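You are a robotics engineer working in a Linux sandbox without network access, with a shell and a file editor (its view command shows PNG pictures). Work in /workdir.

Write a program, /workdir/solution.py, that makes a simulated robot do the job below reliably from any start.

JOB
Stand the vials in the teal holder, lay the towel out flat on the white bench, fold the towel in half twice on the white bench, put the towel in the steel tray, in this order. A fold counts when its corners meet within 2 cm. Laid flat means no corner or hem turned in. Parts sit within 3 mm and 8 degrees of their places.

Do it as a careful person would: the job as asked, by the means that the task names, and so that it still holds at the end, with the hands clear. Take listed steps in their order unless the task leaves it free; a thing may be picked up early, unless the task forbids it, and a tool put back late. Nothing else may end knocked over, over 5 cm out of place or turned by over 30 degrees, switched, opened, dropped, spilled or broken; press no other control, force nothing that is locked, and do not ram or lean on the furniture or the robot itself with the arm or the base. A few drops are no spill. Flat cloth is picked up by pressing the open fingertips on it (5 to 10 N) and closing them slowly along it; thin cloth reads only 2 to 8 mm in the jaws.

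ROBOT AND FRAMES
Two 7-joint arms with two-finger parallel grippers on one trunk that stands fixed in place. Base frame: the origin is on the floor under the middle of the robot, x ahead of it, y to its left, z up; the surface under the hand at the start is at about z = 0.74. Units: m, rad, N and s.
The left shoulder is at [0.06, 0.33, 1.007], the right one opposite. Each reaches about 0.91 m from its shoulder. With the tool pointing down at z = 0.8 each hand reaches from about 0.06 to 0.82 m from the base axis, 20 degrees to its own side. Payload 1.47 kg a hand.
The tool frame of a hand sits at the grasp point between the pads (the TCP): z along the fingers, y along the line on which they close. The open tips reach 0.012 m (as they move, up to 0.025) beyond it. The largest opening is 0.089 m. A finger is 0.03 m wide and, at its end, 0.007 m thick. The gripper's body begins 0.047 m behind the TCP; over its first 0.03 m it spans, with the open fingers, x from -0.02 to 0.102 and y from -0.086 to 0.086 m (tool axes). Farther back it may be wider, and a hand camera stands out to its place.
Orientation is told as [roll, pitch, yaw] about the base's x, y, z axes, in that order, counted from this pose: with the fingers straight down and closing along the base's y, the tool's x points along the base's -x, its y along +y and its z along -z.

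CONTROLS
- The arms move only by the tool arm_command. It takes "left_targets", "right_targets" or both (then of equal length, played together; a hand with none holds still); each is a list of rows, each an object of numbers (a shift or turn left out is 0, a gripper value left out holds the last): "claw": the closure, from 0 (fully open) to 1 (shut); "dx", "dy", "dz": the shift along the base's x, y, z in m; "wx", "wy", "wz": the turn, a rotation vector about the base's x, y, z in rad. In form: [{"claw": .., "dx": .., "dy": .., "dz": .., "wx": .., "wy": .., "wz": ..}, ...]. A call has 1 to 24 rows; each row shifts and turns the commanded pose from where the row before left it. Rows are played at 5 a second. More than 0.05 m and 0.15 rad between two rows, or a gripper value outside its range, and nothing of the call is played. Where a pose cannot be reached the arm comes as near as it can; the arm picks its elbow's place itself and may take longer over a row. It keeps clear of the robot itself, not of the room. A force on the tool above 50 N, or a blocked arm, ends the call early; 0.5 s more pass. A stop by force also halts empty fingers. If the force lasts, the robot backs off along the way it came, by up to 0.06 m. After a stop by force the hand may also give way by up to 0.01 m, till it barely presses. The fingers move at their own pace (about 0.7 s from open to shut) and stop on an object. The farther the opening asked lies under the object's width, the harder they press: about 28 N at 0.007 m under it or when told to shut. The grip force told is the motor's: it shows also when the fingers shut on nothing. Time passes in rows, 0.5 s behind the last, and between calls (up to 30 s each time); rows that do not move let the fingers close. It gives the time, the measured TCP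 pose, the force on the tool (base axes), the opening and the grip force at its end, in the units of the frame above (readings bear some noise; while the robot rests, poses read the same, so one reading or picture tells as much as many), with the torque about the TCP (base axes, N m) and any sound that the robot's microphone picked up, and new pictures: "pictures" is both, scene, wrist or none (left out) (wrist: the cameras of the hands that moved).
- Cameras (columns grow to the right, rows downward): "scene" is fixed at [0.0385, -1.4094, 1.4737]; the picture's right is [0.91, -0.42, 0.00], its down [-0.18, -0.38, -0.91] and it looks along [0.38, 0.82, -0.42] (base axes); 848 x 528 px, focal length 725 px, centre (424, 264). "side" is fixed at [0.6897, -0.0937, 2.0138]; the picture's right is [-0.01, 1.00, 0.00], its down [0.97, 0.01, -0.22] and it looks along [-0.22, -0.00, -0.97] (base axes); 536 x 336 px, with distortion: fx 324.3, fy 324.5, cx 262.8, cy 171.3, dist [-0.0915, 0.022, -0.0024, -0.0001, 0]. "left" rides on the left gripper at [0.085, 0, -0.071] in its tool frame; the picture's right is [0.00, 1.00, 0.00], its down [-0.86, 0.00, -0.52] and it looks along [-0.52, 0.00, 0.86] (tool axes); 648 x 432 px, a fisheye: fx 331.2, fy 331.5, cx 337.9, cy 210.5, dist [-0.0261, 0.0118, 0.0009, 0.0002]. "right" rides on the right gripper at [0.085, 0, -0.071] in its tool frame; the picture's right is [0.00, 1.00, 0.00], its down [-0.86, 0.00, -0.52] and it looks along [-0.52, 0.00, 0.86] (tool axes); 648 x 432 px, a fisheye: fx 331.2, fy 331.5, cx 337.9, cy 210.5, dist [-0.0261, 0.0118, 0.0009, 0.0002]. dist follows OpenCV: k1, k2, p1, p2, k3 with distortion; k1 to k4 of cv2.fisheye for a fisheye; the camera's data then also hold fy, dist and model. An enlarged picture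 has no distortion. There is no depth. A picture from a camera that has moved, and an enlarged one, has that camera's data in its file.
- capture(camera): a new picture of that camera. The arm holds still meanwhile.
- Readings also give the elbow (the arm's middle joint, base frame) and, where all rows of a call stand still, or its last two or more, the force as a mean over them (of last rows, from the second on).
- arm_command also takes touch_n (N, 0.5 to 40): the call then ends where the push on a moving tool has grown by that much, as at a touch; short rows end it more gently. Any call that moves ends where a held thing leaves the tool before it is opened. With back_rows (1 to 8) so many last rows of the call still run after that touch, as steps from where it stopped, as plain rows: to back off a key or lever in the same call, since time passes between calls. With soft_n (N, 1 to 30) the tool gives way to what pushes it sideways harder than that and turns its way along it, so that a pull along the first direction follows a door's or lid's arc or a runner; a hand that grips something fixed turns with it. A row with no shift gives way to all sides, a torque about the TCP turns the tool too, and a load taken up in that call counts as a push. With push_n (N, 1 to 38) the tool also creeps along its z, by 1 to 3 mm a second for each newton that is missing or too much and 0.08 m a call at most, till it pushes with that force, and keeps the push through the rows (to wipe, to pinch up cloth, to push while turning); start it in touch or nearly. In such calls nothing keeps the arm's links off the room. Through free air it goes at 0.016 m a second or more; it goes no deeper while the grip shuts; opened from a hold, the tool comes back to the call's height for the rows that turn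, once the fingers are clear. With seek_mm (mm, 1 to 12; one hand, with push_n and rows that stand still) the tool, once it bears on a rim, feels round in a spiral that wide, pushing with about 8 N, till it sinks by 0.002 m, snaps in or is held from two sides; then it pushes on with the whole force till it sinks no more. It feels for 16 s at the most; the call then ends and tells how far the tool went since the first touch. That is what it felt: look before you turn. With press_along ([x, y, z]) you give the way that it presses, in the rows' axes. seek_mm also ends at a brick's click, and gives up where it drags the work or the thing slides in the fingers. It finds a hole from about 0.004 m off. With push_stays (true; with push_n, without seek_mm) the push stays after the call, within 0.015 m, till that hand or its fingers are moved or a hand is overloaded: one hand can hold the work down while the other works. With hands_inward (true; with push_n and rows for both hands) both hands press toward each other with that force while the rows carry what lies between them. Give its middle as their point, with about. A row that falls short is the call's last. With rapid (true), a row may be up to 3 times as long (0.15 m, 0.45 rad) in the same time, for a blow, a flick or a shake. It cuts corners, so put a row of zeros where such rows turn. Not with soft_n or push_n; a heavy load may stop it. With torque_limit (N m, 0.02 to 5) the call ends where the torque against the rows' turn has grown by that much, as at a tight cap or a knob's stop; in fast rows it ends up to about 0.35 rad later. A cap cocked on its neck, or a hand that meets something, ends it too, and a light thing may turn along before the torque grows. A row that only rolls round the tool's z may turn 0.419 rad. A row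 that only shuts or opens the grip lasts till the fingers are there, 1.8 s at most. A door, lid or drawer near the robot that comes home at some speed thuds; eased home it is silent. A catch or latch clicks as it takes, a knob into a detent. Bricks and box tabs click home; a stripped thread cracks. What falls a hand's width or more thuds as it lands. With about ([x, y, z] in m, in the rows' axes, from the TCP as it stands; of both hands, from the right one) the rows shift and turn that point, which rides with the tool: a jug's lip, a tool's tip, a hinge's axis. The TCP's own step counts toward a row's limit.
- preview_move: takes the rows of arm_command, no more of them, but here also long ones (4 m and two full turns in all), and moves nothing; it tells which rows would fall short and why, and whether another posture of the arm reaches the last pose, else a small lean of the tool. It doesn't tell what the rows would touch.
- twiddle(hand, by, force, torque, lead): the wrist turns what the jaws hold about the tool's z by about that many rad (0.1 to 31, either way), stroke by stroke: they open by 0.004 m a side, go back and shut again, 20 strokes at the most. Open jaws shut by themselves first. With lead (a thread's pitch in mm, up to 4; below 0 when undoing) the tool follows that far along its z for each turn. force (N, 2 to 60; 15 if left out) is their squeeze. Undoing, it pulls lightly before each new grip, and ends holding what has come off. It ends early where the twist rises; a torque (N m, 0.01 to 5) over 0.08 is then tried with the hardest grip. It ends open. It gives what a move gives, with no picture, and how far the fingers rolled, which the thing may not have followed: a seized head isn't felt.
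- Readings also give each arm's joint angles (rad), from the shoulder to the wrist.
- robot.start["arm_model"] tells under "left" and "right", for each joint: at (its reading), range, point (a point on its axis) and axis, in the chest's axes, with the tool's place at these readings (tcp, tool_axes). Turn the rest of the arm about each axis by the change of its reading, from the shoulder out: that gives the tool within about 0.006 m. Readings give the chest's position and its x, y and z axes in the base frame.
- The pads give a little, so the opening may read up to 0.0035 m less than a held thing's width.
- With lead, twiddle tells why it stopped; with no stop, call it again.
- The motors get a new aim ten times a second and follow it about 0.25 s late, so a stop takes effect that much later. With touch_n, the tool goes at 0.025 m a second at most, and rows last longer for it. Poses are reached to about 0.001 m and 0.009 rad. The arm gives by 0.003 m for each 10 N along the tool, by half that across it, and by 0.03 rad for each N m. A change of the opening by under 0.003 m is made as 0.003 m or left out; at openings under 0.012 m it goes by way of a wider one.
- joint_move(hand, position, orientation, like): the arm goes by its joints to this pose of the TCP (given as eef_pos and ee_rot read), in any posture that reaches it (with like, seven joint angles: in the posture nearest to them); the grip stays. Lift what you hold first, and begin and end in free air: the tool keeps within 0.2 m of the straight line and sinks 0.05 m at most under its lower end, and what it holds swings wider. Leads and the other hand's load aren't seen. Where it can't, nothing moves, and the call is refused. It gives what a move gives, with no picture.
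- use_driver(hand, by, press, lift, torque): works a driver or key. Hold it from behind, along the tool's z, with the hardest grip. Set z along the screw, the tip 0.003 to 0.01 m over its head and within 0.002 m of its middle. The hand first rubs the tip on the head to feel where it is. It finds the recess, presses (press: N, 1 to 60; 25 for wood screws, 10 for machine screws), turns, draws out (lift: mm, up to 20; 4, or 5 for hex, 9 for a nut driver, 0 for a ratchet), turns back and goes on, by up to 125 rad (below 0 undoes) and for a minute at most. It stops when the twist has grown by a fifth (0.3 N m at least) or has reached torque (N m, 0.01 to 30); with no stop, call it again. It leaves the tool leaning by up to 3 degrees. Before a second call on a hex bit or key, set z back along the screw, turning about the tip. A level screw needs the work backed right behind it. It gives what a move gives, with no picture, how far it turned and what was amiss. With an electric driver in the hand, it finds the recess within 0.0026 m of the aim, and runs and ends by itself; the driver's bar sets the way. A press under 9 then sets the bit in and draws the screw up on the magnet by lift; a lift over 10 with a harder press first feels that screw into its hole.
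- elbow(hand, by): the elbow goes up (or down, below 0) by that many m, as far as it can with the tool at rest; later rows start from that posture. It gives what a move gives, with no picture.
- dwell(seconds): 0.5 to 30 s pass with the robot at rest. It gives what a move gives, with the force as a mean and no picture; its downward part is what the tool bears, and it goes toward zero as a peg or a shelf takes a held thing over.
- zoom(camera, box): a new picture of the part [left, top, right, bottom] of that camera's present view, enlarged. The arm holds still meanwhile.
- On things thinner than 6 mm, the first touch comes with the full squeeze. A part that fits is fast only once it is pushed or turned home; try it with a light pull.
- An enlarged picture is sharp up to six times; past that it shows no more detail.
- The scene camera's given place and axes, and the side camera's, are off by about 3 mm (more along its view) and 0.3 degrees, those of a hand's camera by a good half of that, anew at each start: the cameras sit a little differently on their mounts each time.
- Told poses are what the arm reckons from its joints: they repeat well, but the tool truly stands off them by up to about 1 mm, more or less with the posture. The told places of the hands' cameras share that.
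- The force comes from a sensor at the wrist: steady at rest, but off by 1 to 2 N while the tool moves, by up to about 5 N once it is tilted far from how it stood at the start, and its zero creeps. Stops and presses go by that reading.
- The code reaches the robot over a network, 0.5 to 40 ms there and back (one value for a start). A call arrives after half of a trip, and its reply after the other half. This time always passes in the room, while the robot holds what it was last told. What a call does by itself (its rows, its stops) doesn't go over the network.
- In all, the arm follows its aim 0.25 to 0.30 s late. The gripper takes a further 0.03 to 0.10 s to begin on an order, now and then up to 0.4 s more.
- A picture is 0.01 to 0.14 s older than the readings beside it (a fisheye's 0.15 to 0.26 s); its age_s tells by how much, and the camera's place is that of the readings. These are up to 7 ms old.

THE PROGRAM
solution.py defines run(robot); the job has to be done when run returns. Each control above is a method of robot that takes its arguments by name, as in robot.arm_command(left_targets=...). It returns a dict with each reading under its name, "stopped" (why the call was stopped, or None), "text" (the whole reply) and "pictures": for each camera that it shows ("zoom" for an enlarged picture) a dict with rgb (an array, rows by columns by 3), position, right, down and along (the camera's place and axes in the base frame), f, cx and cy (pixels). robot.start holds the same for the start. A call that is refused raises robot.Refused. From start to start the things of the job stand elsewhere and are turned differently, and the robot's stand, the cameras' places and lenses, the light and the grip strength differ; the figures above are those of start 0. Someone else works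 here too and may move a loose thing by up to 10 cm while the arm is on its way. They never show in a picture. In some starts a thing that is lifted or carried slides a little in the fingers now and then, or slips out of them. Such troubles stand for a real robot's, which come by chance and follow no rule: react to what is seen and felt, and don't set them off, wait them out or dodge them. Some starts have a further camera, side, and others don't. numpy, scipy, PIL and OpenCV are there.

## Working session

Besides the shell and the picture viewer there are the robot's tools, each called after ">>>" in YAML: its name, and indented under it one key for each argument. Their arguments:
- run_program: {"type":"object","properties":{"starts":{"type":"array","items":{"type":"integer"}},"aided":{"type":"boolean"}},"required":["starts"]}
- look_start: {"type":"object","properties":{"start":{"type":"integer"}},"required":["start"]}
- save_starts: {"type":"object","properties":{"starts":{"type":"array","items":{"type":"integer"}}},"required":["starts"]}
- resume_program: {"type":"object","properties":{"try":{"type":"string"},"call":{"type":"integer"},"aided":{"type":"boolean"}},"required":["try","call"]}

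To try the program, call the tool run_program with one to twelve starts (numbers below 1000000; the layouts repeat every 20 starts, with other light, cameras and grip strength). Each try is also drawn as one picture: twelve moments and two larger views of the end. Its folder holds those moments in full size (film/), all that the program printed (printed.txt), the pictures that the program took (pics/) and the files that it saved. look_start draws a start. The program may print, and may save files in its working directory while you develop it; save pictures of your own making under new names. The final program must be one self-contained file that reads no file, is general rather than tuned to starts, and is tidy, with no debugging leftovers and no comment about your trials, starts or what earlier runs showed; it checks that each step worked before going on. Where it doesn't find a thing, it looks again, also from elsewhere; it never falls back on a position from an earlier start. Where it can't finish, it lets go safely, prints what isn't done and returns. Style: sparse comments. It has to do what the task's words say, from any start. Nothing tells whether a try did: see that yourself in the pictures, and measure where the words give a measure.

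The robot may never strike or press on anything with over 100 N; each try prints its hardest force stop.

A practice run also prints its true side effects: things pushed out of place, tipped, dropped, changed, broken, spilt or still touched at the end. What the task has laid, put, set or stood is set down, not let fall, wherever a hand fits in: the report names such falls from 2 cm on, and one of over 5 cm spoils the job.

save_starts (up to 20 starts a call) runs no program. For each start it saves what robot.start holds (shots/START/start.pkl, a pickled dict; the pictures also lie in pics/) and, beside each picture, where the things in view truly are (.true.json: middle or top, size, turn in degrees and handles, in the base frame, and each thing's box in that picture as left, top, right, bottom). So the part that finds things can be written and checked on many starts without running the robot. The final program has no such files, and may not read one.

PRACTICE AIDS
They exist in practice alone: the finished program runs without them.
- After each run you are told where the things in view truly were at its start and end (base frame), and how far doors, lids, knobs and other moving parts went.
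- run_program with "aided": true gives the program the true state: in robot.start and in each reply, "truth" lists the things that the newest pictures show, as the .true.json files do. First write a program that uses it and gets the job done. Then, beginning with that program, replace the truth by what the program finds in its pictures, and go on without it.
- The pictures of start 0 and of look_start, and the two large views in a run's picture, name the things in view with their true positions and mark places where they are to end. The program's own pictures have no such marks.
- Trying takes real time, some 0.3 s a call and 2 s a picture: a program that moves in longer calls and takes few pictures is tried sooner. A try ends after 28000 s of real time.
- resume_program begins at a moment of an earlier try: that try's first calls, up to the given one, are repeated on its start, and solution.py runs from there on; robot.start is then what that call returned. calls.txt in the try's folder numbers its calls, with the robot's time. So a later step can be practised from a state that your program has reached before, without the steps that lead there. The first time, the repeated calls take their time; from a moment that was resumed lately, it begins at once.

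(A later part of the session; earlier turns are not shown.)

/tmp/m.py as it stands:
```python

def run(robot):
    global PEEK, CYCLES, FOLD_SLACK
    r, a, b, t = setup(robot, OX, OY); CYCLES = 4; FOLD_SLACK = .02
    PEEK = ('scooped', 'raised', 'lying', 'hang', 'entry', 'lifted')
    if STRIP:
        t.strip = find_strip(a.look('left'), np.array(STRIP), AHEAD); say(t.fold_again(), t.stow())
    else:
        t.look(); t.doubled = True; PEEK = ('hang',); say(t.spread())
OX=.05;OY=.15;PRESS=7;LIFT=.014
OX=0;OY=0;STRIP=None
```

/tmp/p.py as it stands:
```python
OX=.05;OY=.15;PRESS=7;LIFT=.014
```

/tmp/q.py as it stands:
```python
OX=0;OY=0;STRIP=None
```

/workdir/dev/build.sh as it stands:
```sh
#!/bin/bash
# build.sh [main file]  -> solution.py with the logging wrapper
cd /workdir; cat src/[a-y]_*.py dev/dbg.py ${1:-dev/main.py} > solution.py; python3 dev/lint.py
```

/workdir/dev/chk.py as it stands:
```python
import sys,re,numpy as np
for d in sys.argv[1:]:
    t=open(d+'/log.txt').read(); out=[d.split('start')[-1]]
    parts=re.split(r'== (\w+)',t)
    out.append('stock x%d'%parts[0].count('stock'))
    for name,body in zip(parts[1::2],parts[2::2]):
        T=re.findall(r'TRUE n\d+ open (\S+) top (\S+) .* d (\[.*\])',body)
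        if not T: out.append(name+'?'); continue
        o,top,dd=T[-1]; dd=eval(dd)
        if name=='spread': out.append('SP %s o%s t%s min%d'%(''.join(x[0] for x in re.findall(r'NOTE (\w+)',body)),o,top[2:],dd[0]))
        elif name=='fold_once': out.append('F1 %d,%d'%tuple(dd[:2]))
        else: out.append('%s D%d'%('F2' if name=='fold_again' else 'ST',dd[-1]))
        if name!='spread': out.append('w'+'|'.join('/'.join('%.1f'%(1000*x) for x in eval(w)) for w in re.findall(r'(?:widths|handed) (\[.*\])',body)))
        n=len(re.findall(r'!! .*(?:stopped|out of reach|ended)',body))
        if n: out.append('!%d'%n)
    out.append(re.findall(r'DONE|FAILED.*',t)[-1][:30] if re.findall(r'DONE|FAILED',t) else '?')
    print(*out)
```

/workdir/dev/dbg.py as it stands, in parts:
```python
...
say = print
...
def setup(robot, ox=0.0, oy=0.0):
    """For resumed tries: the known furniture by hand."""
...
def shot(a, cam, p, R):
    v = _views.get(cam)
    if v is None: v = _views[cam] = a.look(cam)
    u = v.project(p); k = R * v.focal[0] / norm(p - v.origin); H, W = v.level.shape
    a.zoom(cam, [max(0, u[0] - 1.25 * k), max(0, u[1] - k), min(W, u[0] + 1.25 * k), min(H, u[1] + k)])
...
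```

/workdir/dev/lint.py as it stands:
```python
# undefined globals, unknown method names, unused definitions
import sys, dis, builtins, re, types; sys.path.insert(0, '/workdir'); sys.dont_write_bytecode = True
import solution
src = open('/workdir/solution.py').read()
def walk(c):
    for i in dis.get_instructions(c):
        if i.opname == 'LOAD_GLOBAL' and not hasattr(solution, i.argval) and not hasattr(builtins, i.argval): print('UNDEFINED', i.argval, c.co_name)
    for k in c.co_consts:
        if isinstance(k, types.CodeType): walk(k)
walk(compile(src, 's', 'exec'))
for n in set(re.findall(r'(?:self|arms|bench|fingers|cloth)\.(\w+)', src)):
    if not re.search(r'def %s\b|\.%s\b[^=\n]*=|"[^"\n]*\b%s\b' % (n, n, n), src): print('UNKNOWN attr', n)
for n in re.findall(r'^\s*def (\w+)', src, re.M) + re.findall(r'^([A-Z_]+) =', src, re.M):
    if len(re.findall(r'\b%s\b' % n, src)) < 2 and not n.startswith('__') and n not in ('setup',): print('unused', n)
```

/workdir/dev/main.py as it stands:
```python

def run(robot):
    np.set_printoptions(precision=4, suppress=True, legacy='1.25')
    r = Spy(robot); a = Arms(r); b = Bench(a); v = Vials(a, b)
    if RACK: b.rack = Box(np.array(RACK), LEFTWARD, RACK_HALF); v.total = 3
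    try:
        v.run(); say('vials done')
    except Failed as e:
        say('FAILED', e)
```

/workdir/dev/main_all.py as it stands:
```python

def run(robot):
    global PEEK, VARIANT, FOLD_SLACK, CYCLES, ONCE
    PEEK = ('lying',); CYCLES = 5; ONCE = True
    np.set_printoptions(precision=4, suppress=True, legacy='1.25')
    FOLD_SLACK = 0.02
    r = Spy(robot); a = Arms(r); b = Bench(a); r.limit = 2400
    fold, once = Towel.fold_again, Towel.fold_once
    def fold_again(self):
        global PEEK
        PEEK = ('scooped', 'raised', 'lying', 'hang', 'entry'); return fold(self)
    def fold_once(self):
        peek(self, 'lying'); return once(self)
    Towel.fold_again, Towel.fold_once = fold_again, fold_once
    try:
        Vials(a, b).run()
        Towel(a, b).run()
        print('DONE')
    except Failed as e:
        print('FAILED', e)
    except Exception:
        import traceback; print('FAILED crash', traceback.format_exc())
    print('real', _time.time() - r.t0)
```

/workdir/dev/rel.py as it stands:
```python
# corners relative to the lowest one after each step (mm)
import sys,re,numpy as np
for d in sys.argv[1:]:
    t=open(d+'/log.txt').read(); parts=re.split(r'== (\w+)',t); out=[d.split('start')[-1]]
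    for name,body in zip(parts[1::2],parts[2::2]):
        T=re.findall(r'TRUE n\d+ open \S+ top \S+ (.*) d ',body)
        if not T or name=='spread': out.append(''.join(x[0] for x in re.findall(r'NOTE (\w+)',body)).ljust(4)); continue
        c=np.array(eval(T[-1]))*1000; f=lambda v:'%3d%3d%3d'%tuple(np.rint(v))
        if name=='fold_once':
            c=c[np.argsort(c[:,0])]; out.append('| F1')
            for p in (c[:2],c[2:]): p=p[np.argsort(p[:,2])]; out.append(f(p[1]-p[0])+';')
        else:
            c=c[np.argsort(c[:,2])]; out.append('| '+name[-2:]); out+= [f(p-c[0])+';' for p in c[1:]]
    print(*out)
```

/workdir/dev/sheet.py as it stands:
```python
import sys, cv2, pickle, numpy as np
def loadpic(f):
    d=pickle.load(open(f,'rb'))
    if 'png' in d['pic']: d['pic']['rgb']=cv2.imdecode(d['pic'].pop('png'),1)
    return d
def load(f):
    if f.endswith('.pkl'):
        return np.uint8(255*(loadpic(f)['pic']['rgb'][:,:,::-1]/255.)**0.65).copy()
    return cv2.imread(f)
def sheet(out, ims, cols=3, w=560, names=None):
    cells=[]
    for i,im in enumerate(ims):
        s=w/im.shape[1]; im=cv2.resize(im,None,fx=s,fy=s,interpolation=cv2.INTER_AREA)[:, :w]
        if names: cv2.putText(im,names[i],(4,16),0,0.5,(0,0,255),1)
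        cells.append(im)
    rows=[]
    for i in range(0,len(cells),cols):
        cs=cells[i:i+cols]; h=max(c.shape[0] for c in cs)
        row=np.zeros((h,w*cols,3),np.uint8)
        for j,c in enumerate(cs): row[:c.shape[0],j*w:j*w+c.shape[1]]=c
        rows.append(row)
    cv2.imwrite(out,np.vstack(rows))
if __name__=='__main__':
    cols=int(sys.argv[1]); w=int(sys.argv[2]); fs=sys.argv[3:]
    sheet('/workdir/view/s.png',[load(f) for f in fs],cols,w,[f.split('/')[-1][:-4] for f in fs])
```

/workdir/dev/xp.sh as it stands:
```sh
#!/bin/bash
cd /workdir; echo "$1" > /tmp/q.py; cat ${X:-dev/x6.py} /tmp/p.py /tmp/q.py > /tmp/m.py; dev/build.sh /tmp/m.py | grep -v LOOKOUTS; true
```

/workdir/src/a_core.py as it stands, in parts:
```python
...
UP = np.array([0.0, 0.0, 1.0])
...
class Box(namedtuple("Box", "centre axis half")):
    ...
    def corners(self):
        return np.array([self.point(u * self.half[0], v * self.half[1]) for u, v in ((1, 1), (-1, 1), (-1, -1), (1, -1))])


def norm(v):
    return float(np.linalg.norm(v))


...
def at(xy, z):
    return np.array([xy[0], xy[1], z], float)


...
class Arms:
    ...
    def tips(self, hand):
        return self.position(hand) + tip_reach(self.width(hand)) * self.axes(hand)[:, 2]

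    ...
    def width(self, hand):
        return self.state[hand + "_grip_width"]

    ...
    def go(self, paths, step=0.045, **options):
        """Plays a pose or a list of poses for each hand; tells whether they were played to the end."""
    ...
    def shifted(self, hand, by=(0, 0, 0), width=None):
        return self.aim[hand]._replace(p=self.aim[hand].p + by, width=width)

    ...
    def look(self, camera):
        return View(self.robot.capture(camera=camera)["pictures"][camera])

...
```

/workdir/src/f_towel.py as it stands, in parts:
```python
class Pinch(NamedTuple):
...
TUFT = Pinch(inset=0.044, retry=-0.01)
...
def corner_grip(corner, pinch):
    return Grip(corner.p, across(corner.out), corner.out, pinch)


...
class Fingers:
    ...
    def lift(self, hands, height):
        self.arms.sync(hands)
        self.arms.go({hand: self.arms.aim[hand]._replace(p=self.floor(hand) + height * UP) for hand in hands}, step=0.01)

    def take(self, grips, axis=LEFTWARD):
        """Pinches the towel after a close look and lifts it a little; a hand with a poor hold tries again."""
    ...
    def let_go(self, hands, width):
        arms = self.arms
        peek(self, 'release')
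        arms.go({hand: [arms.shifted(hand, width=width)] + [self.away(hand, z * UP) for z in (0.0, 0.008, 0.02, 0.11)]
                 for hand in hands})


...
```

View /workdir/view/s.png

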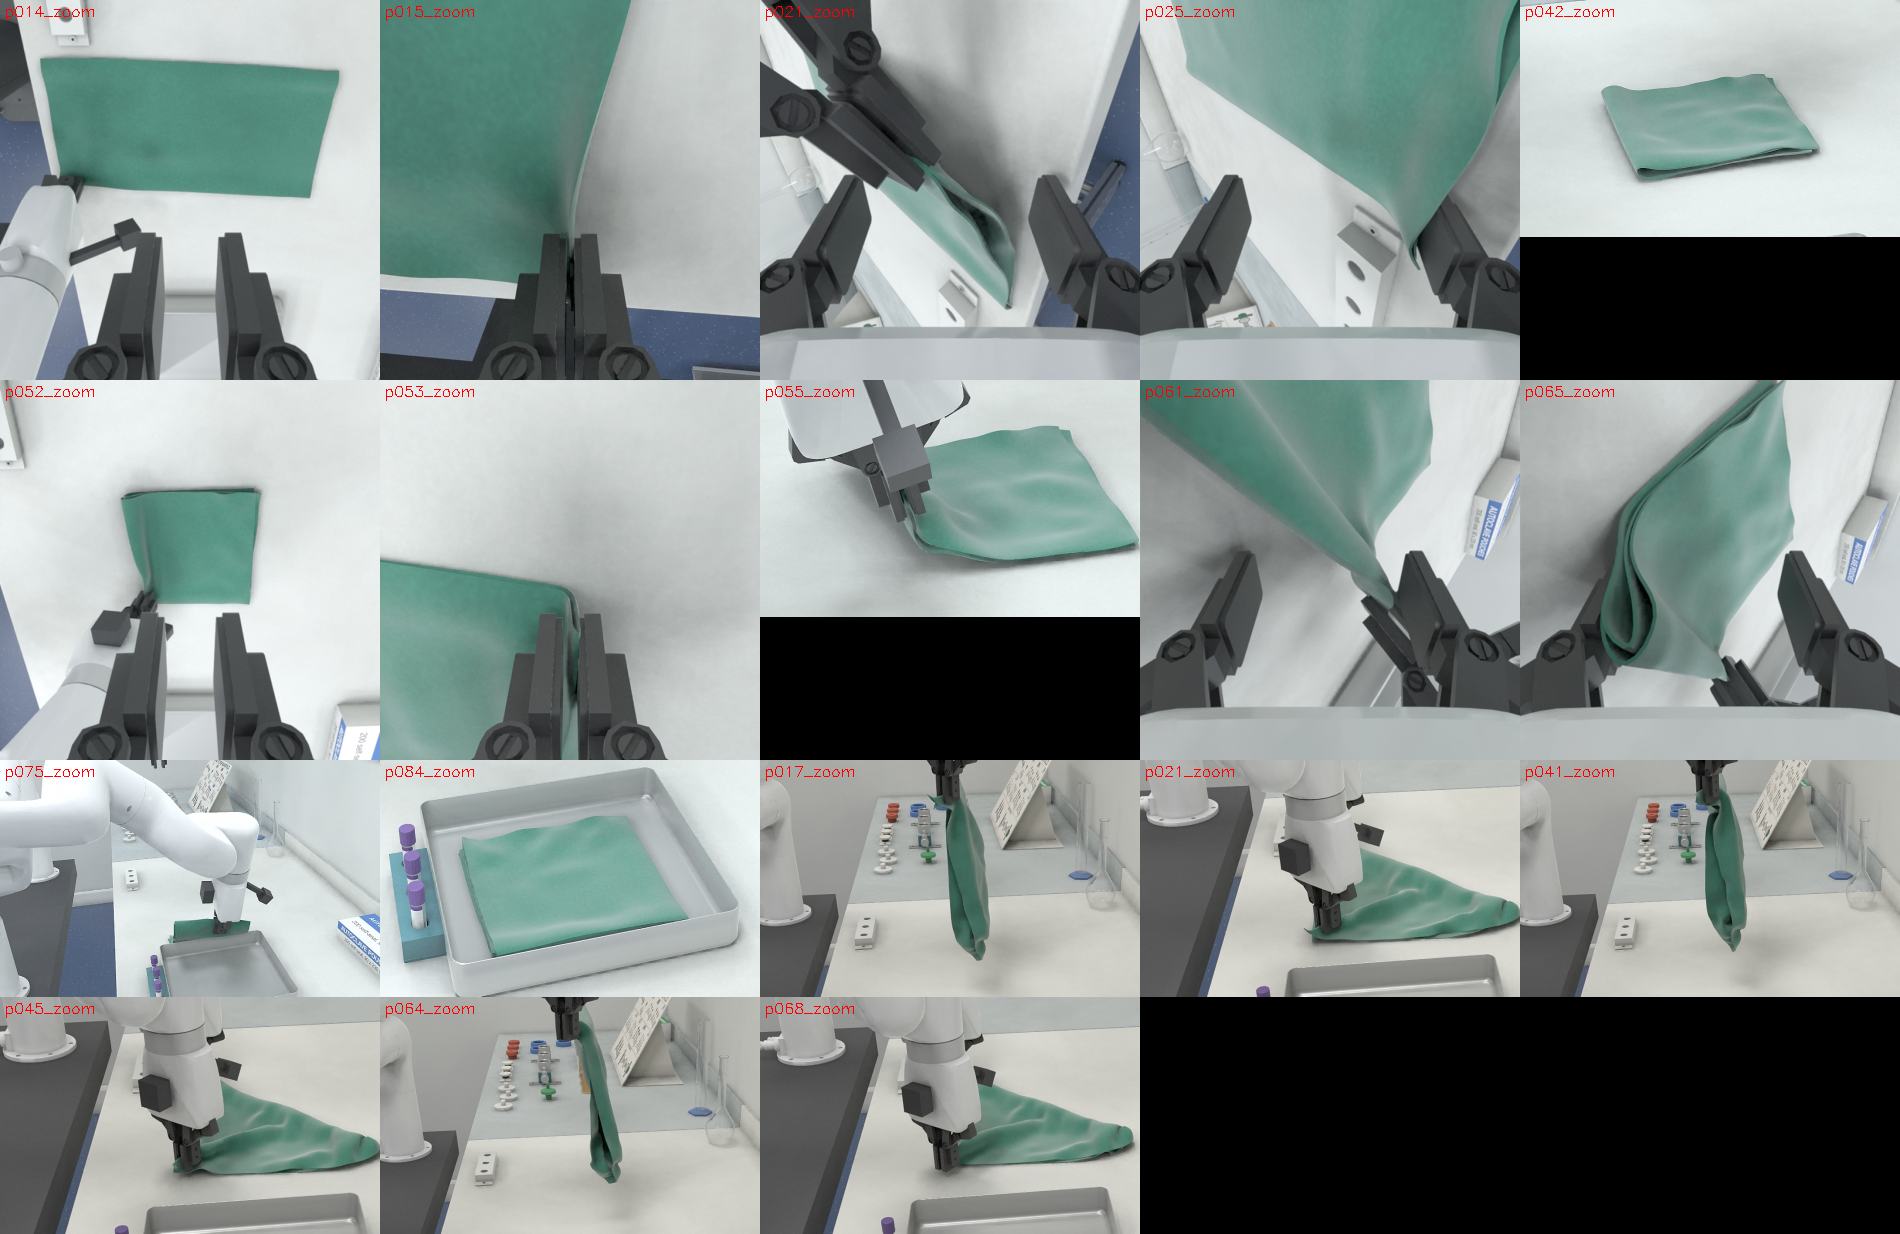

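```bash
cd /workdir && grep -E "TRUE n(40|53|55|65|75|83) " runs/102*/log.txt | cut -c1-170; cat > dev/x27.py <<'E'

def run(robot):
    global TUFT
    r, a, b, t = setup(robot, OX, OY); f = t.fingers; H = 'right'
    for kw in TRIES:
        t.look(); TUFT = Pinch(**kw)
        c = min(t.cloth.corners(), key=lambda c: norm(c.p - r.corners()[0, :2]))
        ok = f.take({H: corner_grip(c, TUFT)}); w = a.width(H)
        if ok:
            p = a.aim[H]; a.go({H: a.shifted(H, at(-.02 * c.out, .07))}, .02)
            shot(a, 'scene', a.tips(H) - .04 * UP, .08); say(kw, w, a.width(H), r.corners()[[0, 2], 2])
            a.go({H: p}, .02); f.lift([H], .008); f.let_go([H], .03)
        else: say(kw, 'no hold')
E
X=dev/x27.py dev/xp.sh "OX=0;OY=0;TRIES=[dict(inset=.044,width=.024,press=5),dict(inset=.07,width=.028,press=5),dict(inset=.044,width=.018,press=5),dict(inset=.044,width=.03,press=3)]"
```

```text
  #   TRUE n40 open 0.26 top 0.759 [[0.677, 0.087, 0.746], [0.669, 0.091, 0.75], [0.667, 0.087, 0.741], [0.668, 0.092, 0.743]] d [5, 7, 10, 10, 11, 11]
  #   TRUE n53 open 0.24 top 0.768 [[0.675, 0.084, 0.748], [0.667, 0.086, 0.751], [0.665, 0.086, 0.741], [0.666, 0.09, 0.742]] d [4, 9, 10, 10, 12, 12]
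  #   TRUE n55 open 0.23 top 0.802 [[0.672, 0.083, 0.748], [0.664, 0.085, 0.751], [0.661, 0.085, 0.741], [0.663, 0.089, 0.742]] d [5, 9, 10, 10, 12, 13]
  #   TRUE n65 open 0.23 top 0.790 [[0.678, 0.082, 0.748], [0.67, 0.084, 0.751], [0.667, 0.084, 0.741], [0.669, 0.089, 0.742]] d [5, 9, 10, 10, 13, 13]
  #   TRUE n75 open 0.18 top 0.848 [[0.437, -0.199, 0.747], [0.435, -0.205, 0.749], [0.434, -0.211, 0.741], [0.43, -0.209, 0.742]] d [5, 7, 9, 10, 13, 14]
  #   TRUE n83 open 0.27 top 0.760 [[0.439, -0.331, 0.756], [0.439, -0.335, 0.758], [0.432, -0.342, 0.745], [0.434, -0.339, 0.746]] d [4, 4, 14, 14, 16, 17]
```

>>> resume_program:
  try: "093_start628"
  call: 109
  aided: true

```text
start 628: the program ran to its end; ended at 279 s after 75 calls; force stops 0; side effects: none; picture: runs/104_start628/film.png
truly, at the start (base frame, m): spore vial middle [0.261, 0.24, 0.774], turned -90.0 degrees; spore vial middle [0.261, 0.195, 0.774], turned -90.0 degrees; spore vial middle [0.261, 0.15, 0.774], turned -90.0 degrees; towel middle [0.473, 0.19, 0.761], its own corners [[0.473, 0.168, 0.741], [0.423, 0.067, 0.75], [0.546, 0.221, 0.741], [0.496, 0.336, 0.741]], 24% lying open; white bench top [0.543, -0.105, 0.74], turned -90.0 degrees; tray top [0.427, -0.415, 0.744], turned -90.0 degrees; steel tray middle [0.409, -0.415, 0.76], turned -90.0 degrees; measuring flask middle [0.809, 0.295, 0.845], turned -80.0 degrees
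truly, at the end (base frame, m): spore vial middle [0.284, -0.369, 0.774], turned -69.0 degrees; spore vial middle [0.284, -0.414, 0.774], turned -89.0 degrees; spore vial middle [0.283, -0.46, 0.774], turned -89.0 degrees; towel middle [0.414, -0.082, 0.751], its own corners [[0.332, -0.197, 0.752], [0.535, -0.126, 0.741], [0.338, -0.192, 0.741], [0.309, 0.103, 0.741]], 32% lying open; white bench top [0.543, -0.105, 0.74], turned -90.0 degrees; tray top [0.427, -0.415, 0.744], turned -90.0 degrees; steel tray middle [0.409, -0.415, 0.76], turned -90.0 degrees
{'inset': 0.044, 'width': 0.024, 'press': 5} 0.0029 0.0029 [0.854 0.843]
{'inset': 0.07, 'width': 0.028, 'press': 5} 0.0029 0.0029 [0.86  0.844]
{'inset': 0.044, 'width': 0.018, 'press': 5} 0.0029 0.0029 [0.851 0.829]
{'inset': 0.044, 'width': 0.03, 'press': 3} 0.0035 0.0035 [0.852 0.837]
```

```bash
cd /workdir && python3 dev/sheet.py 4 470 runs/104*/p*_zoom.pkl
```

```text
(no output)
```

View /workdir/view/s.png

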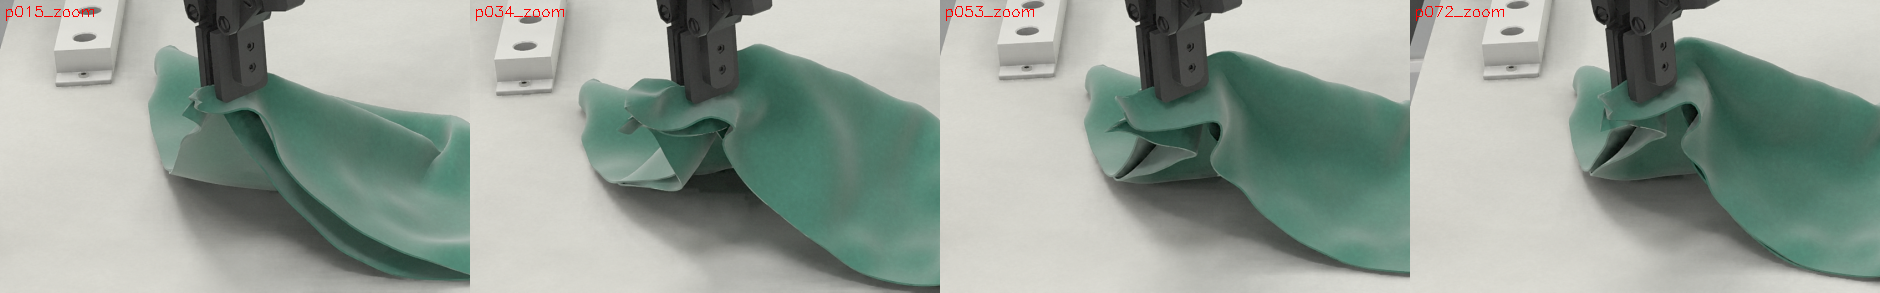

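```bash
cd /workdir && X=dev/x27.py dev/xp.sh "OX=0;OY=0;TRIES=[dict(inset=.11,width=.024,press=5),dict(inset=.13,width=.03,press=5)]"
```

```text
(no output)
```

>>> resume_program:
  try: "093_start628"
  call: 109
  aided: true

```text
start 628: the program ran to its end; ended at 235 s after 37 calls; force stops 0; side effects: none; picture: runs/105_start628/film.png
truly, at the start (base frame, m): spore vial middle [0.261, 0.24, 0.774], turned -90.0 degrees; spore vial middle [0.261, 0.195, 0.774], turned -90.0 degrees; spore vial middle [0.261, 0.15, 0.774], turned -90.0 degrees; towel middle [0.473, 0.19, 0.761], its own corners [[0.473, 0.168, 0.741], [0.423, 0.067, 0.75], [0.546, 0.221, 0.741], [0.496, 0.336, 0.741]], 24% lying open; white bench top [0.543, -0.105, 0.74], turned -90.0 degrees; tray top [0.427, -0.415, 0.744], turned -90.0 degrees; steel tray middle [0.409, -0.415, 0.76], turned -90.0 degrees; measuring flask middle [0.809, 0.295, 0.845], turned -80.0 degrees
truly, at the end (base frame, m): spore vial middle [0.284, -0.369, 0.774], turned -69.0 degrees; spore vial middle [0.284, -0.414, 0.774], turned -89.0 degrees; spore vial middle [0.283, -0.46, 0.774], turned -89.0 degrees; towel middle [0.445, -0.061, 0.753], its own corners [[0.345, -0.171, 0.742], [0.56, -0.099, 0.741], [0.352, -0.156, 0.741], [0.346, 0.102, 0.748]], 27% lying open; white bench top [0.543, -0.105, 0.74], turned -90.0 degrees; tray top [0.427, -0.415, 0.744], turned -90.0 degrees; steel tray middle [0.409, -0.415, 0.76], turned -90.0 degrees
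{'inset': 0.11, 'width': 0.024, 'press': 5} 0.0029 0.0029 [0.792 0.793]
{'inset': 0.13, 'width': 0.03, 'press': 5} 0.0029 0.0029 [0.786 0.787]
```

```bash
cd /workdir && sed -i 's/ok = f.take({H: corner_grip(c, TUFT)})/ok = f.take({H: Grip(c.p, across(c.out), c.out, TUFT)} if not CROSS else {H: Grip(c.p - CROSS * c.out, c.out, across(c.out), TUFT)})/; s/^    for kw in TRIES:/    if CROSS: Fingers.refined = lambda s, h, g: g\n    for kw in TRIES:/' dev/x27.py; X=dev/x27.py dev/xp.sh "OX=0;OY=0;CROSS=.06;TRIES=[dict(inset=.0,width=.024,press=5),dict(inset=.0,width=.03,press=5)]"
```

```text
(no output)
```

>>> resume_program:
  try: "093_start628"
  call: 109
  aided: true

```text
start 628: the program ran to its end; ended at 232 s after 28 calls; force stops 0; side effects: none; picture: runs/106_start628/film.png
truly, at the start (base frame, m): spore vial middle [0.261, 0.24, 0.774], turned -90.0 degrees; spore vial middle [0.261, 0.195, 0.774], turned -90.0 degrees; spore vial middle [0.261, 0.15, 0.774], turned -90.0 degrees; towel middle [0.473, 0.19, 0.761], its own corners [[0.473, 0.168, 0.741], [0.423, 0.067, 0.75], [0.546, 0.221, 0.741], [0.496, 0.336, 0.741]], 24% lying open; white bench top [0.543, -0.105, 0.74], turned -90.0 degrees; tray top [0.427, -0.415, 0.744], turned -90.0 degrees; steel tray middle [0.409, -0.415, 0.76], turned -90.0 degrees; measuring flask middle [0.809, 0.295, 0.845], turned -80.0 degrees
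truly, at the end (base frame, m): spore vial middle [0.284, -0.369, 0.774], turned -69.0 degrees; spore vial middle [0.284, -0.414, 0.774], turned -89.0 degrees; spore vial middle [0.283, -0.46, 0.774], turned -89.0 degrees; towel middle [0.435, -0.055, 0.746], its own corners [[0.328, -0.176, 0.749], [0.581, -0.095, 0.741], [0.325, -0.157, 0.748], [0.341, 0.17, 0.742]], 45% lying open; white bench top [0.543, -0.105, 0.74], turned -90.0 degrees; tray top [0.427, -0.415, 0.744], turned -90.0 degrees; steel tray middle [0.409, -0.415, 0.76], turned -90.0 degrees
{'inset': 0.0, 'width': 0.024, 'press': 5} no hold
{'inset': 0.0, 'width': 0.03, 'press': 5} no hold
```

```bash
cd /workdir; dev/build.sh dev/main_all.py
```

```text
unused shot
```

>>> run_program:
  starts: [660,661,662,664,666,668,671,675,679,684,691,699]
  aided: true

```text
start 660: the program ran to its end; ended at 351 s after 196 calls; force stops 0; side effects: none; picture: runs/107_start660/film.png
truly, at the start (base frame, m): spore vial middle [0.261, 0.24, 0.774], turned -90.0 degrees; spore vial middle [0.261, 0.195, 0.774], turned -90.0 degrees; spore vial middle [0.261, 0.15, 0.774], turned -90.0 degrees; towel middle [0.473, 0.19, 0.761], its own corners [[0.473, 0.168, 0.741], [0.423, 0.067, 0.75], [0.546, 0.221, 0.741], [0.496, 0.336, 0.741]], 24% lying open; white bench top [0.543, -0.105, 0.74], turned -90.0 degrees; tray top [0.427, -0.415, 0.744], turned -90.0 degrees
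truly, at the end (base frame, m): spore vial middle [0.282, -0.373, 0.774], turned -91.0 degrees; spore vial middle [0.283, -0.417, 0.774], turned -90.0 degrees; spore vial middle [0.284, -0.462, 0.774], turned -89.0 degrees; towel middle [0.421, -0.422, 0.747], its own corners [[0.334, -0.338, 0.751], [0.331, -0.345, 0.753], [0.331, -0.342, 0.745], [0.331, -0.339, 0.747]], 26% lying open; white bench top [0.543, -0.105, 0.74], turned -90.0 degrees; tray top [0.426, -0.416, 0.744], turned -90.0 degrees; steel tray middle [0.408, -0.416, 0.76], turned -90.0 degrees

start 661: the program ran to its end; ended at 383 s after 205 calls; force stops 0; side effects: none; picture: runs/107_start661/film.png
truly, at the start (base frame, m): spore vial middle [0.261, 0.34, 0.774], turned -90.0 degrees; spore vial middle [0.261, 0.295, 0.774], turned -90.0 degrees; spore vial middle [0.261, 0.25, 0.774], turned -90.0 degrees; towel middle [0.473, 0.29, 0.761], its own corners [[0.473, 0.268, 0.741], [0.423, 0.167, 0.75], [0.546, 0.321, 0.741], [0.496, 0.436, 0.741]], 24% lying open; white bench top [0.543, -0.005, 0.74], turned -90.0 degrees; tray top [0.427, -0.315, 0.744], turned -90.0 degrees; steel tray middle [0.409, -0.315, 0.76], turned -90.0 degrees; measuring flask middle [0.809, 0.395, 0.845], turned -80.0 degrees
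truly, at the end (base frame, m): spore vial middle [0.285, -0.27, 0.774], turned -90.0 degrees; spore vial middle [0.284, -0.316, 0.774], turned -89.0 degrees; spore vial middle [0.284, -0.361, 0.774], turned -90.0 degrees; towel middle [0.423, -0.325, 0.747], its own corners [[0.325, -0.248, 0.752], [0.33, -0.253, 0.753], [0.331, -0.251, 0.747], [0.331, -0.249, 0.75]], 26% lying open; white bench top [0.543, -0.005, 0.74], turned -90.0 degrees; tray top [0.427, -0.315, 0.744], turned -90.0 degrees; steel tray middle [0.409, -0.315, 0.76], turned -90.0 degrees

start 662: the program ran to its end; ended at 336 s after 182 calls; force stops 0; side effects: none; picture: runs/107_start662/film.png
truly, at the start (base frame, m): spore vial middle [0.261, 0.34, 0.774], turned -90.0 degrees; spore vial middle [0.261, 0.295, 0.774], turned -90.0 degrees; spore vial middle [0.261, 0.25, 0.774], turned -90.0 degrees; towel middle [0.473, 0.29, 0.761], its own corners [[0.473, 0.268, 0.741], [0.423, 0.167, 0.75], [0.546, 0.321, 0.741], [0.496, 0.436, 0.741]], 24% lying open; white bench top [0.543, -0.005, 0.74], turned -90.0 degrees; tray top [0.427, -0.315, 0.744], turned -90.0 degrees
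truly, at the end (base frame, m): spore vial middle [0.284, -0.271, 0.774], turned -90.0 degrees; spore vial middle [0.284, -0.316, 0.774], turned -90.0 degrees; spore vial middle [0.284, -0.36, 0.774], turned -92.0 degrees; towel middle [0.429, -0.309, 0.748], its own corners [[0.348, -0.221, 0.752], [0.343, -0.227, 0.756], [0.346, -0.223, 0.745], [0.345, -0.221, 0.747]], 26% lying open; white bench top [0.543, -0.005, 0.74], turned -90.0 degrees; tray top [0.427, -0.315, 0.744], turned -90.0 degrees; steel tray middle [0.409, -0.315, 0.76], turned -90.0 degrees

start 664: the program ran to its end; ended at 310 s after 164 calls; force stops 0; side effects: none; picture: runs/107_start664/film.png
truly, at the start (base frame, m): spore vial middle [0.361, 0.24, 0.774], turned -90.0 degrees; spore vial middle [0.361, 0.195, 0.774], turned -90.0 degrees; spore vial middle [0.361, 0.15, 0.774], turned -90.0 degrees; towel middle [0.573, 0.19, 0.761], its own corners [[0.573, 0.168, 0.741], [0.523, 0.067, 0.75], [0.646, 0.221, 0.741], [0.596, 0.336, 0.741]], 24% lying open; white bench top [0.643, -0.105, 0.74], turned -90.0 degrees; tray top [0.527, -0.415, 0.744], turned -90.0 degrees; steel tray middle [0.509, -0.415, 0.76], turned -90.0 degrees
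truly, at the end (base frame, m): spore vial middle [0.383, -0.37, 0.774], turned -89.0 degrees; spore vial middle [0.384, -0.416, 0.774], turned -90.0 degrees; spore vial middle [0.383, -0.46, 0.774], turned -90.0 degrees; towel middle [0.699, -0.057, 0.753], its own corners [[0.697, -0.144, 0.742], [0.558, -0.008, 0.754], [0.719, -0.156, 0.755], [0.571, 0.044, 0.754]], 22% lying open; white bench top [0.643, -0.105, 0.74], turned -90.0 degrees; tray top [0.527, -0.415, 0.744], turned -90.0 degrees

start 666: the program ran to its end; ended at 334 s after 191 calls; force stops 1, the hardest at 50 N; side effects: none; picture: runs/107_start666/film.png
truly, at the start (base frame, m): spore vial middle [0.311, 0.24, 0.774], turned -90.0 degrees; spore vial middle [0.311, 0.195, 0.774], turned -90.0 degrees; spore vial middle [0.311, 0.15, 0.774], turned -90.0 degrees; towel middle [0.523, 0.19, 0.761], its own corners [[0.523, 0.168, 0.741], [0.473, 0.067, 0.75], [0.596, 0.221, 0.741], [0.546, 0.336, 0.741]], 24% lying open; white bench top [0.593, -0.105, 0.74], turned -90.0 degrees; tray top [0.477, -0.415, 0.744], turned -90.0 degrees; steel tray middle [0.459, -0.415, 0.76], turned -90.0 degrees
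truly, at the end (base frame, m): spore vial middle [0.335, -0.369, 0.774], turned -91.0 degrees; spore vial middle [0.335, -0.415, 0.774], turned -91.0 degrees; spore vial middle [0.335, -0.46, 0.774], turned -91.0 degrees; towel middle [0.466, -0.398, 0.748], its own corners [[0.385, -0.32, 0.753], [0.383, -0.334, 0.755], [0.373, -0.308, 0.745], [0.373, -0.307, 0.747]], 27% lying open; white bench top [0.593, -0.105, 0.74], turned -90.0 degrees; tray top [0.477, -0.415, 0.744], turned -90.0 degrees; steel tray middle [0.459, -0.415, 0.76], turned -90.0 degrees

start 668: the program ran to its end; ended at 329 s after 186 calls; force stops 0; side effects: none; picture: runs/107_start668/film.png
truly, at the start (base frame, m): spore vial middle [0.261, 0.24, 0.774], turned -90.0 degrees; spore vial middle [0.261, 0.195, 0.774], turned -90.0 degrees; spore vial middle [0.261, 0.15, 0.774], turned -90.0 degrees; towel middle [0.473, 0.19, 0.761], its own corners [[0.473, 0.168, 0.741], [0.423, 0.067, 0.75], [0.546, 0.221, 0.741], [0.496, 0.336, 0.741]], 24% lying open; white bench top [0.543, -0.105, 0.74], turned -90.0 degrees; tray top [0.427, -0.415, 0.744], turned -90.0 degrees; measuring flask middle [0.809, 0.295, 0.845], turned -80.0 degrees; steel tray middle [0.409, -0.415, 0.76], turned -90.0 degrees
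truly, at the end (base frame, m): spore vial middle [0.283, -0.37, 0.774], turned -91.0 degrees; spore vial middle [0.283, -0.415, 0.774], turned -90.0 degrees; spore vial middle [0.284, -0.46, 0.774], turned -90.0 degrees; towel middle [0.43, -0.421, 0.747], its own corners [[0.355, -0.33, 0.748], [0.349, -0.344, 0.754], [0.347, -0.328, 0.745], [0.347, -0.329, 0.747]], 26% lying open; white bench top [0.543, -0.105, 0.74], turned -90.0 degrees; tray top [0.427, -0.415, 0.744], turned -90.0 degrees; steel tray middle [0.409, -0.415, 0.76], turned -90.0 degrees

start 671: the program ran to its end; ended at 350 s after 193 calls; force stops 0; side effects: none; picture: runs/107_start671/film.png
truly, at the start (base frame, m): spore vial middle [0.411, 0.29, 0.774], turned -90.0 degrees; spore vial middle [0.411, 0.245, 0.774], turned -90.0 degrees; spore vial middle [0.411, 0.2, 0.774], turned -90.0 degrees; towel middle [0.623, 0.24, 0.761], its own corners [[0.623, 0.218, 0.741], [0.573, 0.117, 0.75], [0.696, 0.271, 0.741], [0.646, 0.386, 0.741]], 24% lying open; white bench top [0.693, -0.055, 0.74], turned -90.0 degrees; tray top [0.577, -0.365, 0.744], turned -90.0 degrees; steel tray middle [0.559, -0.365, 0.76], turned -90.0 degrees
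truly, at the end (base frame, m): spore vial middle [0.435, -0.32, 0.774], turned -91.0 degrees; spore vial middle [0.434, -0.366, 0.774], turned -91.0 degrees; spore vial middle [0.434, -0.41, 0.774], turned -90.0 degrees; towel middle [0.574, -0.366, 0.747], its own corners [[0.486, -0.283, 0.747], [0.485, -0.289, 0.75], [0.489, -0.286, 0.745], [0.488, -0.281, 0.745]], 27% lying open; white bench top [0.693, -0.055, 0.74], turned -90.0 degrees; tray top [0.577, -0.365, 0.744], turned -90.0 degrees; steel tray middle [0.559, -0.365, 0.76], turned -90.0 degrees

start 675: the program ran to its end; ended at 315 s after 176 calls; force stops 0; side effects: none; picture: runs/107_start675/film.png
truly, at the start (base frame, m): spore vial middle [0.411, 0.29, 0.774], turned -90.0 degrees; spore vial middle [0.411, 0.245, 0.774], turned -90.0 degrees; spore vial middle [0.411, 0.2, 0.774], turned -90.0 degrees; towel middle [0.623, 0.24, 0.761], its own corners [[0.623, 0.218, 0.741], [0.573, 0.117, 0.75], [0.696, 0.271, 0.741], [0.646, 0.386, 0.741]], 24% lying open; white bench top [0.693, -0.055, 0.74], turned -90.0 degrees; tray top [0.577, -0.365, 0.744], turned -90.0 degrees; steel tray middle [0.559, -0.365, 0.76], turned -90.0 degrees
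truly, at the end (base frame, m): spore vial middle [0.436, -0.318, 0.774], turned -90.0 degrees; spore vial middle [0.436, -0.363, 0.774], turned -90.0 degrees; spore vial middle [0.435, -0.409, 0.774], turned -90.0 degrees; towel middle [0.57, -0.367, 0.747], its own corners [[0.479, -0.287, 0.752], [0.477, -0.295, 0.754], [0.48, -0.291, 0.745], [0.478, -0.289, 0.747]], 26% lying open; white bench top [0.693, -0.055, 0.74], turned -90.0 degrees; tray top [0.578, -0.364, 0.744], turned -90.0 degrees; steel tray middle [0.56, -0.364, 0.76], turned -90.0 degrees

start 679: the program ran to its end; ended at 293 s after 157 calls; force stops 0; side effects: none; picture: runs/107_start679/film.png
truly, at the start (base frame, m): spore vial middle [0.311, 0.39, 0.774], turned -90.0 degrees; spore vial middle [0.311, 0.345, 0.774], turned -90.0 degrees; spore vial middle [0.311, 0.3, 0.774], turned -90.0 degrees; towel middle [0.523, 0.34, 0.761], its own corners [[0.523, 0.318, 0.741], [0.473, 0.217, 0.75], [0.596, 0.371, 0.741], [0.546, 0.486, 0.741]], 24% lying open; white bench top [0.593, 0.045, 0.74], turned -90.0 degrees; tray top [0.477, -0.265, 0.744], turned -90.0 degrees; steel tray middle [0.459, -0.265, 0.76], turned -90.0 degrees; funnel lid middle [0.324, 0.775, 0.752], turned -90.0 degrees
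truly, at the end (base frame, m): spore vial middle [0.331, -0.221, 0.774], turned -90.0 degrees; spore vial middle [0.331, -0.266, 0.774], turned -89.0 degrees; spore vial middle [0.332, -0.311, 0.774], turned -88.0 degrees; towel middle [0.491, 0.092, 0.746], its own corners [[0.421, 0.254, 0.741], [0.366, -0.085, 0.75], [0.677, -0.052, 0.743], [0.595, 0.199, 0.744]], 71% lying open; white bench top [0.593, 0.045, 0.74], turned -90.0 degrees; tray top [0.475, -0.265, 0.744], turned -90.0 degrees; steel tray middle [0.457, -0.265, 0.76], turned -90.0 degrees

start 684: the program ran to its end; ended at 307 s after 174 calls; force stops 0; side effects: none; picture: runs/107_start684/film.png
truly, at the start (base frame, m): spore vial middle [0.361, 0.24, 0.774], turned -90.0 degrees; spore vial middle [0.361, 0.195, 0.774], turned -90.0 degrees; spore vial middle [0.361, 0.15, 0.774], turned -90.0 degrees; towel middle [0.573, 0.19, 0.761], its own corners [[0.573, 0.168, 0.741], [0.523, 0.067, 0.75], [0.646, 0.221, 0.741], [0.596, 0.336, 0.741]], 24% lying open; white bench top [0.643, -0.105, 0.74], turned -90.0 degrees; tray top [0.527, -0.415, 0.744], turned -90.0 degrees; steel tray middle [0.509, -0.415, 0.76], turned -90.0 degrees
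truly, at the end (base frame, m): spore vial middle [0.385, -0.372, 0.774], turned -92.0 degrees; spore vial middle [0.384, -0.417, 0.774], turned -91.0 degrees; spore vial middle [0.385, -0.462, 0.774], turned -91.0 degrees; towel middle [0.523, -0.413, 0.747], its own corners [[0.432, -0.327, 0.748], [0.431, -0.333, 0.758], [0.442, -0.331, 0.745], [0.441, -0.329, 0.747]], 26% lying open; white bench top [0.643, -0.105, 0.74], turned -90.0 degrees; tray top [0.527, -0.416, 0.744], turned -90.0 degrees; steel tray middle [0.509, -0.416, 0.76], turned -90.0 degrees

start 691: the program ran to its end; ended at 388 s after 223 calls; force stops 0; side effects: none; picture: runs/107_start691/film.png
truly, at the start (base frame, m): spore vial middle [0.411, 0.29, 0.774], turned -90.0 degrees; spore vial middle [0.411, 0.245, 0.774], turned -90.0 degrees; spore vial middle [0.411, 0.2, 0.774], turned -90.0 degrees; towel middle [0.623, 0.24, 0.761], its own corners [[0.623, 0.218, 0.741], [0.573, 0.117, 0.75], [0.696, 0.271, 0.741], [0.646, 0.386, 0.741]], 24% lying open; white bench top [0.693, -0.055, 0.74], turned -90.0 degrees; tray top [0.577, -0.365, 0.744], turned -90.0 degrees; steel tray middle [0.559, -0.365, 0.76], turned -90.0 degrees
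truly, at the end (base frame, m): spore vial middle [0.433, -0.32, 0.774], turned -89.0 degrees; spore vial middle [0.433, -0.365, 0.774], turned -90.0 degrees; spore vial middle [0.434, -0.41, 0.774], turned -90.0 degrees; towel middle [0.577, -0.377, 0.748], its own corners [[0.506, -0.29, 0.754], [0.499, -0.305, 0.755], [0.483, -0.289, 0.745], [0.483, -0.29, 0.747]], 28% lying open; white bench top [0.693, -0.055, 0.74], turned -90.0 degrees; tray top [0.577, -0.365, 0.744], turned -90.0 degrees; steel tray middle [0.559, -0.365, 0.76], turned -90.0 degrees

start 699: the program ran to its end; ended at 360 s after 199 calls; force stops 0; side effects: none; picture: runs/107_start699/film.png
truly, at the start (base frame, m): spore vial middle [0.311, 0.39, 0.774], turned -90.0 degrees; spore vial middle [0.311, 0.345, 0.774], turned -90.0 degrees; spore vial middle [0.311, 0.3, 0.774], turned -90.0 degrees; towel middle [0.523, 0.34, 0.761], its own corners [[0.523, 0.318, 0.741], [0.473, 0.217, 0.75], [0.596, 0.371, 0.741], [0.546, 0.486, 0.741]], 24% lying open; white bench top [0.593, 0.045, 0.74], turned -90.0 degrees; tray top [0.477, -0.265, 0.744], turned -90.0 degrees; steel tray middle [0.459, -0.265, 0.76], turned -90.0 degrees
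truly, at the end (base frame, m): spore vial middle [0.333, -0.22, 0.774], turned -92.0 degrees; spore vial middle [0.332, -0.265, 0.774], turned -91.0 degrees; spore vial middle [0.332, -0.311, 0.774], turned -92.0 degrees; towel middle [0.477, -0.272, 0.747], its own corners [[0.392, -0.186, 0.75], [0.39, -0.191, 0.753], [0.392, -0.19, 0.747], [0.393, -0.185, 0.748]], 26% lying open; white bench top [0.593, 0.045, 0.74], turned -90.0 degrees; tray top [0.476, -0.265, 0.744], turned -90.0 degrees; steel tray middle [0.458, -0.265, 0.76], turned -90.0 degrees
```

```bash
cd /workdir && python3 dev/chk.py runs/107*; python3 dev/rel.py runs/107*
```

```text
660 stock x2 SP dhh o0.98 t751 min345 !1 F1 5,5 w2.3/2.7 F2 D12 w2.7/2.3 ST D9 w4.6|6.1/4.6|4.9/4.6 DONE
661 stock x2 SP dhh o0.99 t755 min340 !2 F1 2,14 w2.9/2.9 F2 D11 w2.9/2.9 ST D8 w4.3|5.9/4.3|4.3/5.2 DONE
662 stock x2 SP dh o0.98 t754 min343 F1 4,5 w2.9/2.9 F2 D13 w2.9/2.3 ST D12 w4.3|5.9/4.3|4.3/6.5 DONE
664 stock x2 SP dhhds o0.22 t784 min28 !4 FAILED the towel did not come 
666 stock x2 SP dh o0.97 t753 min345 !1 F1 2,6 w2.9/2.9 F2 D12 w2.9/2.4 ST D30 w6.0|4.3/4.8|3.6/1.9|3.6/3.1 !1 DONE
668 stock x2 SP dh o0.97 t755 min342 !1 F1 4,13 w2.6/2.6 F2 D15 w2.6/2.3 ST D18 w6.9|8.3/6.3|7.3/6.3|4.0/11.6 DONE
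671 stock x2 SP dhh o0.99 t751 min342 !2 F1 6,6 w2.9/2.9 F2 D16 w2.9/2.9 ST D10 w4.8|4.8/4.8|4.4/6.8 DONE
675 stock x2 SP dh o0.97 t753 min346 !2 F1 2,6 w2.8/2.8 F2 D13 w2.8/2.3 ST D10 w4.4|4.8/4.4|4.4/4.4 DONE
679 stock x2 SP dhhhh o0.71 t783 min183 !10 FAILED the towel did not come 
684 stock x2 SP dh o0.97 t750 min346 !1 F1 6,9 w3.2/2.8 F2 D20 w2.8/2.4 ST D17 w4.0|5.2/4.0|4.4/4.4 DONE
691 stock x2 SP dh o0.97 t753 min343 F1 3,4 w2.8/2.8 F2 D13 w2.8/2.4 ST D25 w6.8|10.8/6.8|10.8/6.8|10.8/6.8|4.0|4.4/3.6|4.0/3.2 DONE
699 stock x2 SP dhh o0.99 t751 min341 !1 F1 5,7 w2.9/2.9 F2 D10 w2.9/2.3 ST D8 w11.5|5.9/11.5|4.9/4.3 DONE
660 dhh  | F1   3  4  0;   5  0  2; | in   3  1  2;   3  4  5;  -4 10  6; | ow   0  3  2;   3  4  6;   0 -3  8;
661 dhh  | F1   1-13  4;   1 -2  1; | in   2  0  2;   5  7  5;  -3  8  7; | ow   0  2  3;  -6  3  5;  -1 -2  6;
662 dh   | F1   2  4  2;   4 -1  1; | in   4  1  2;   4  0  5;  -3  8 10; | ow  -1  2  2;   2  2  7;  -3 -4 11;
664 dhhds
666 dh   | F1  -1  4  5;   1 -1  2; | in   1  1  1;   5 -2  3;  -6  1  7; | ow   0  1  2;  12-12  8;  10-26 10;
668 dh   | F1   5  8  9;   1 -1  4; | in  -1 -1  2;   0  1  3; -11  5  9; | ow   0 -1  2;   8 -2  3;   2-16  9;
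671 dhh  | F1   0  3  5;   5  3  0; | in   2  8  1;   7  3  1;  -6 11  4; | ow   1 -5  0;  -2 -2  2;  -3 -8  5;
675 dh   | F1   1  2  1;   4 -5  0; | in  -1  5  1;   4  3  7;  -4  7 10; | ow  -2  2  2;  -1  4  7;  -3 -4  9;
679 dhhhh
684 dh   | F1   3  0  8;   0  3  5; | in   2  2  2;   6 10  5;  -2 14 14; | ow  -1  2  2; -10  4  3; -11 -2 13;
691 dh   | F1   1 -3  0;   3  2  1; | in   1  4  1;   2 -4  8;  -6  1 12; | ow   0 -1  2;  23 -1  9;  16-16 10;
699 dhh  | F1  -4 -6  2;  -5  0  1; | in   5  1  2;   1  6  4;  -1  9  5; | ow   1  5  1;   0  4  3;  -2 -1  6;
```

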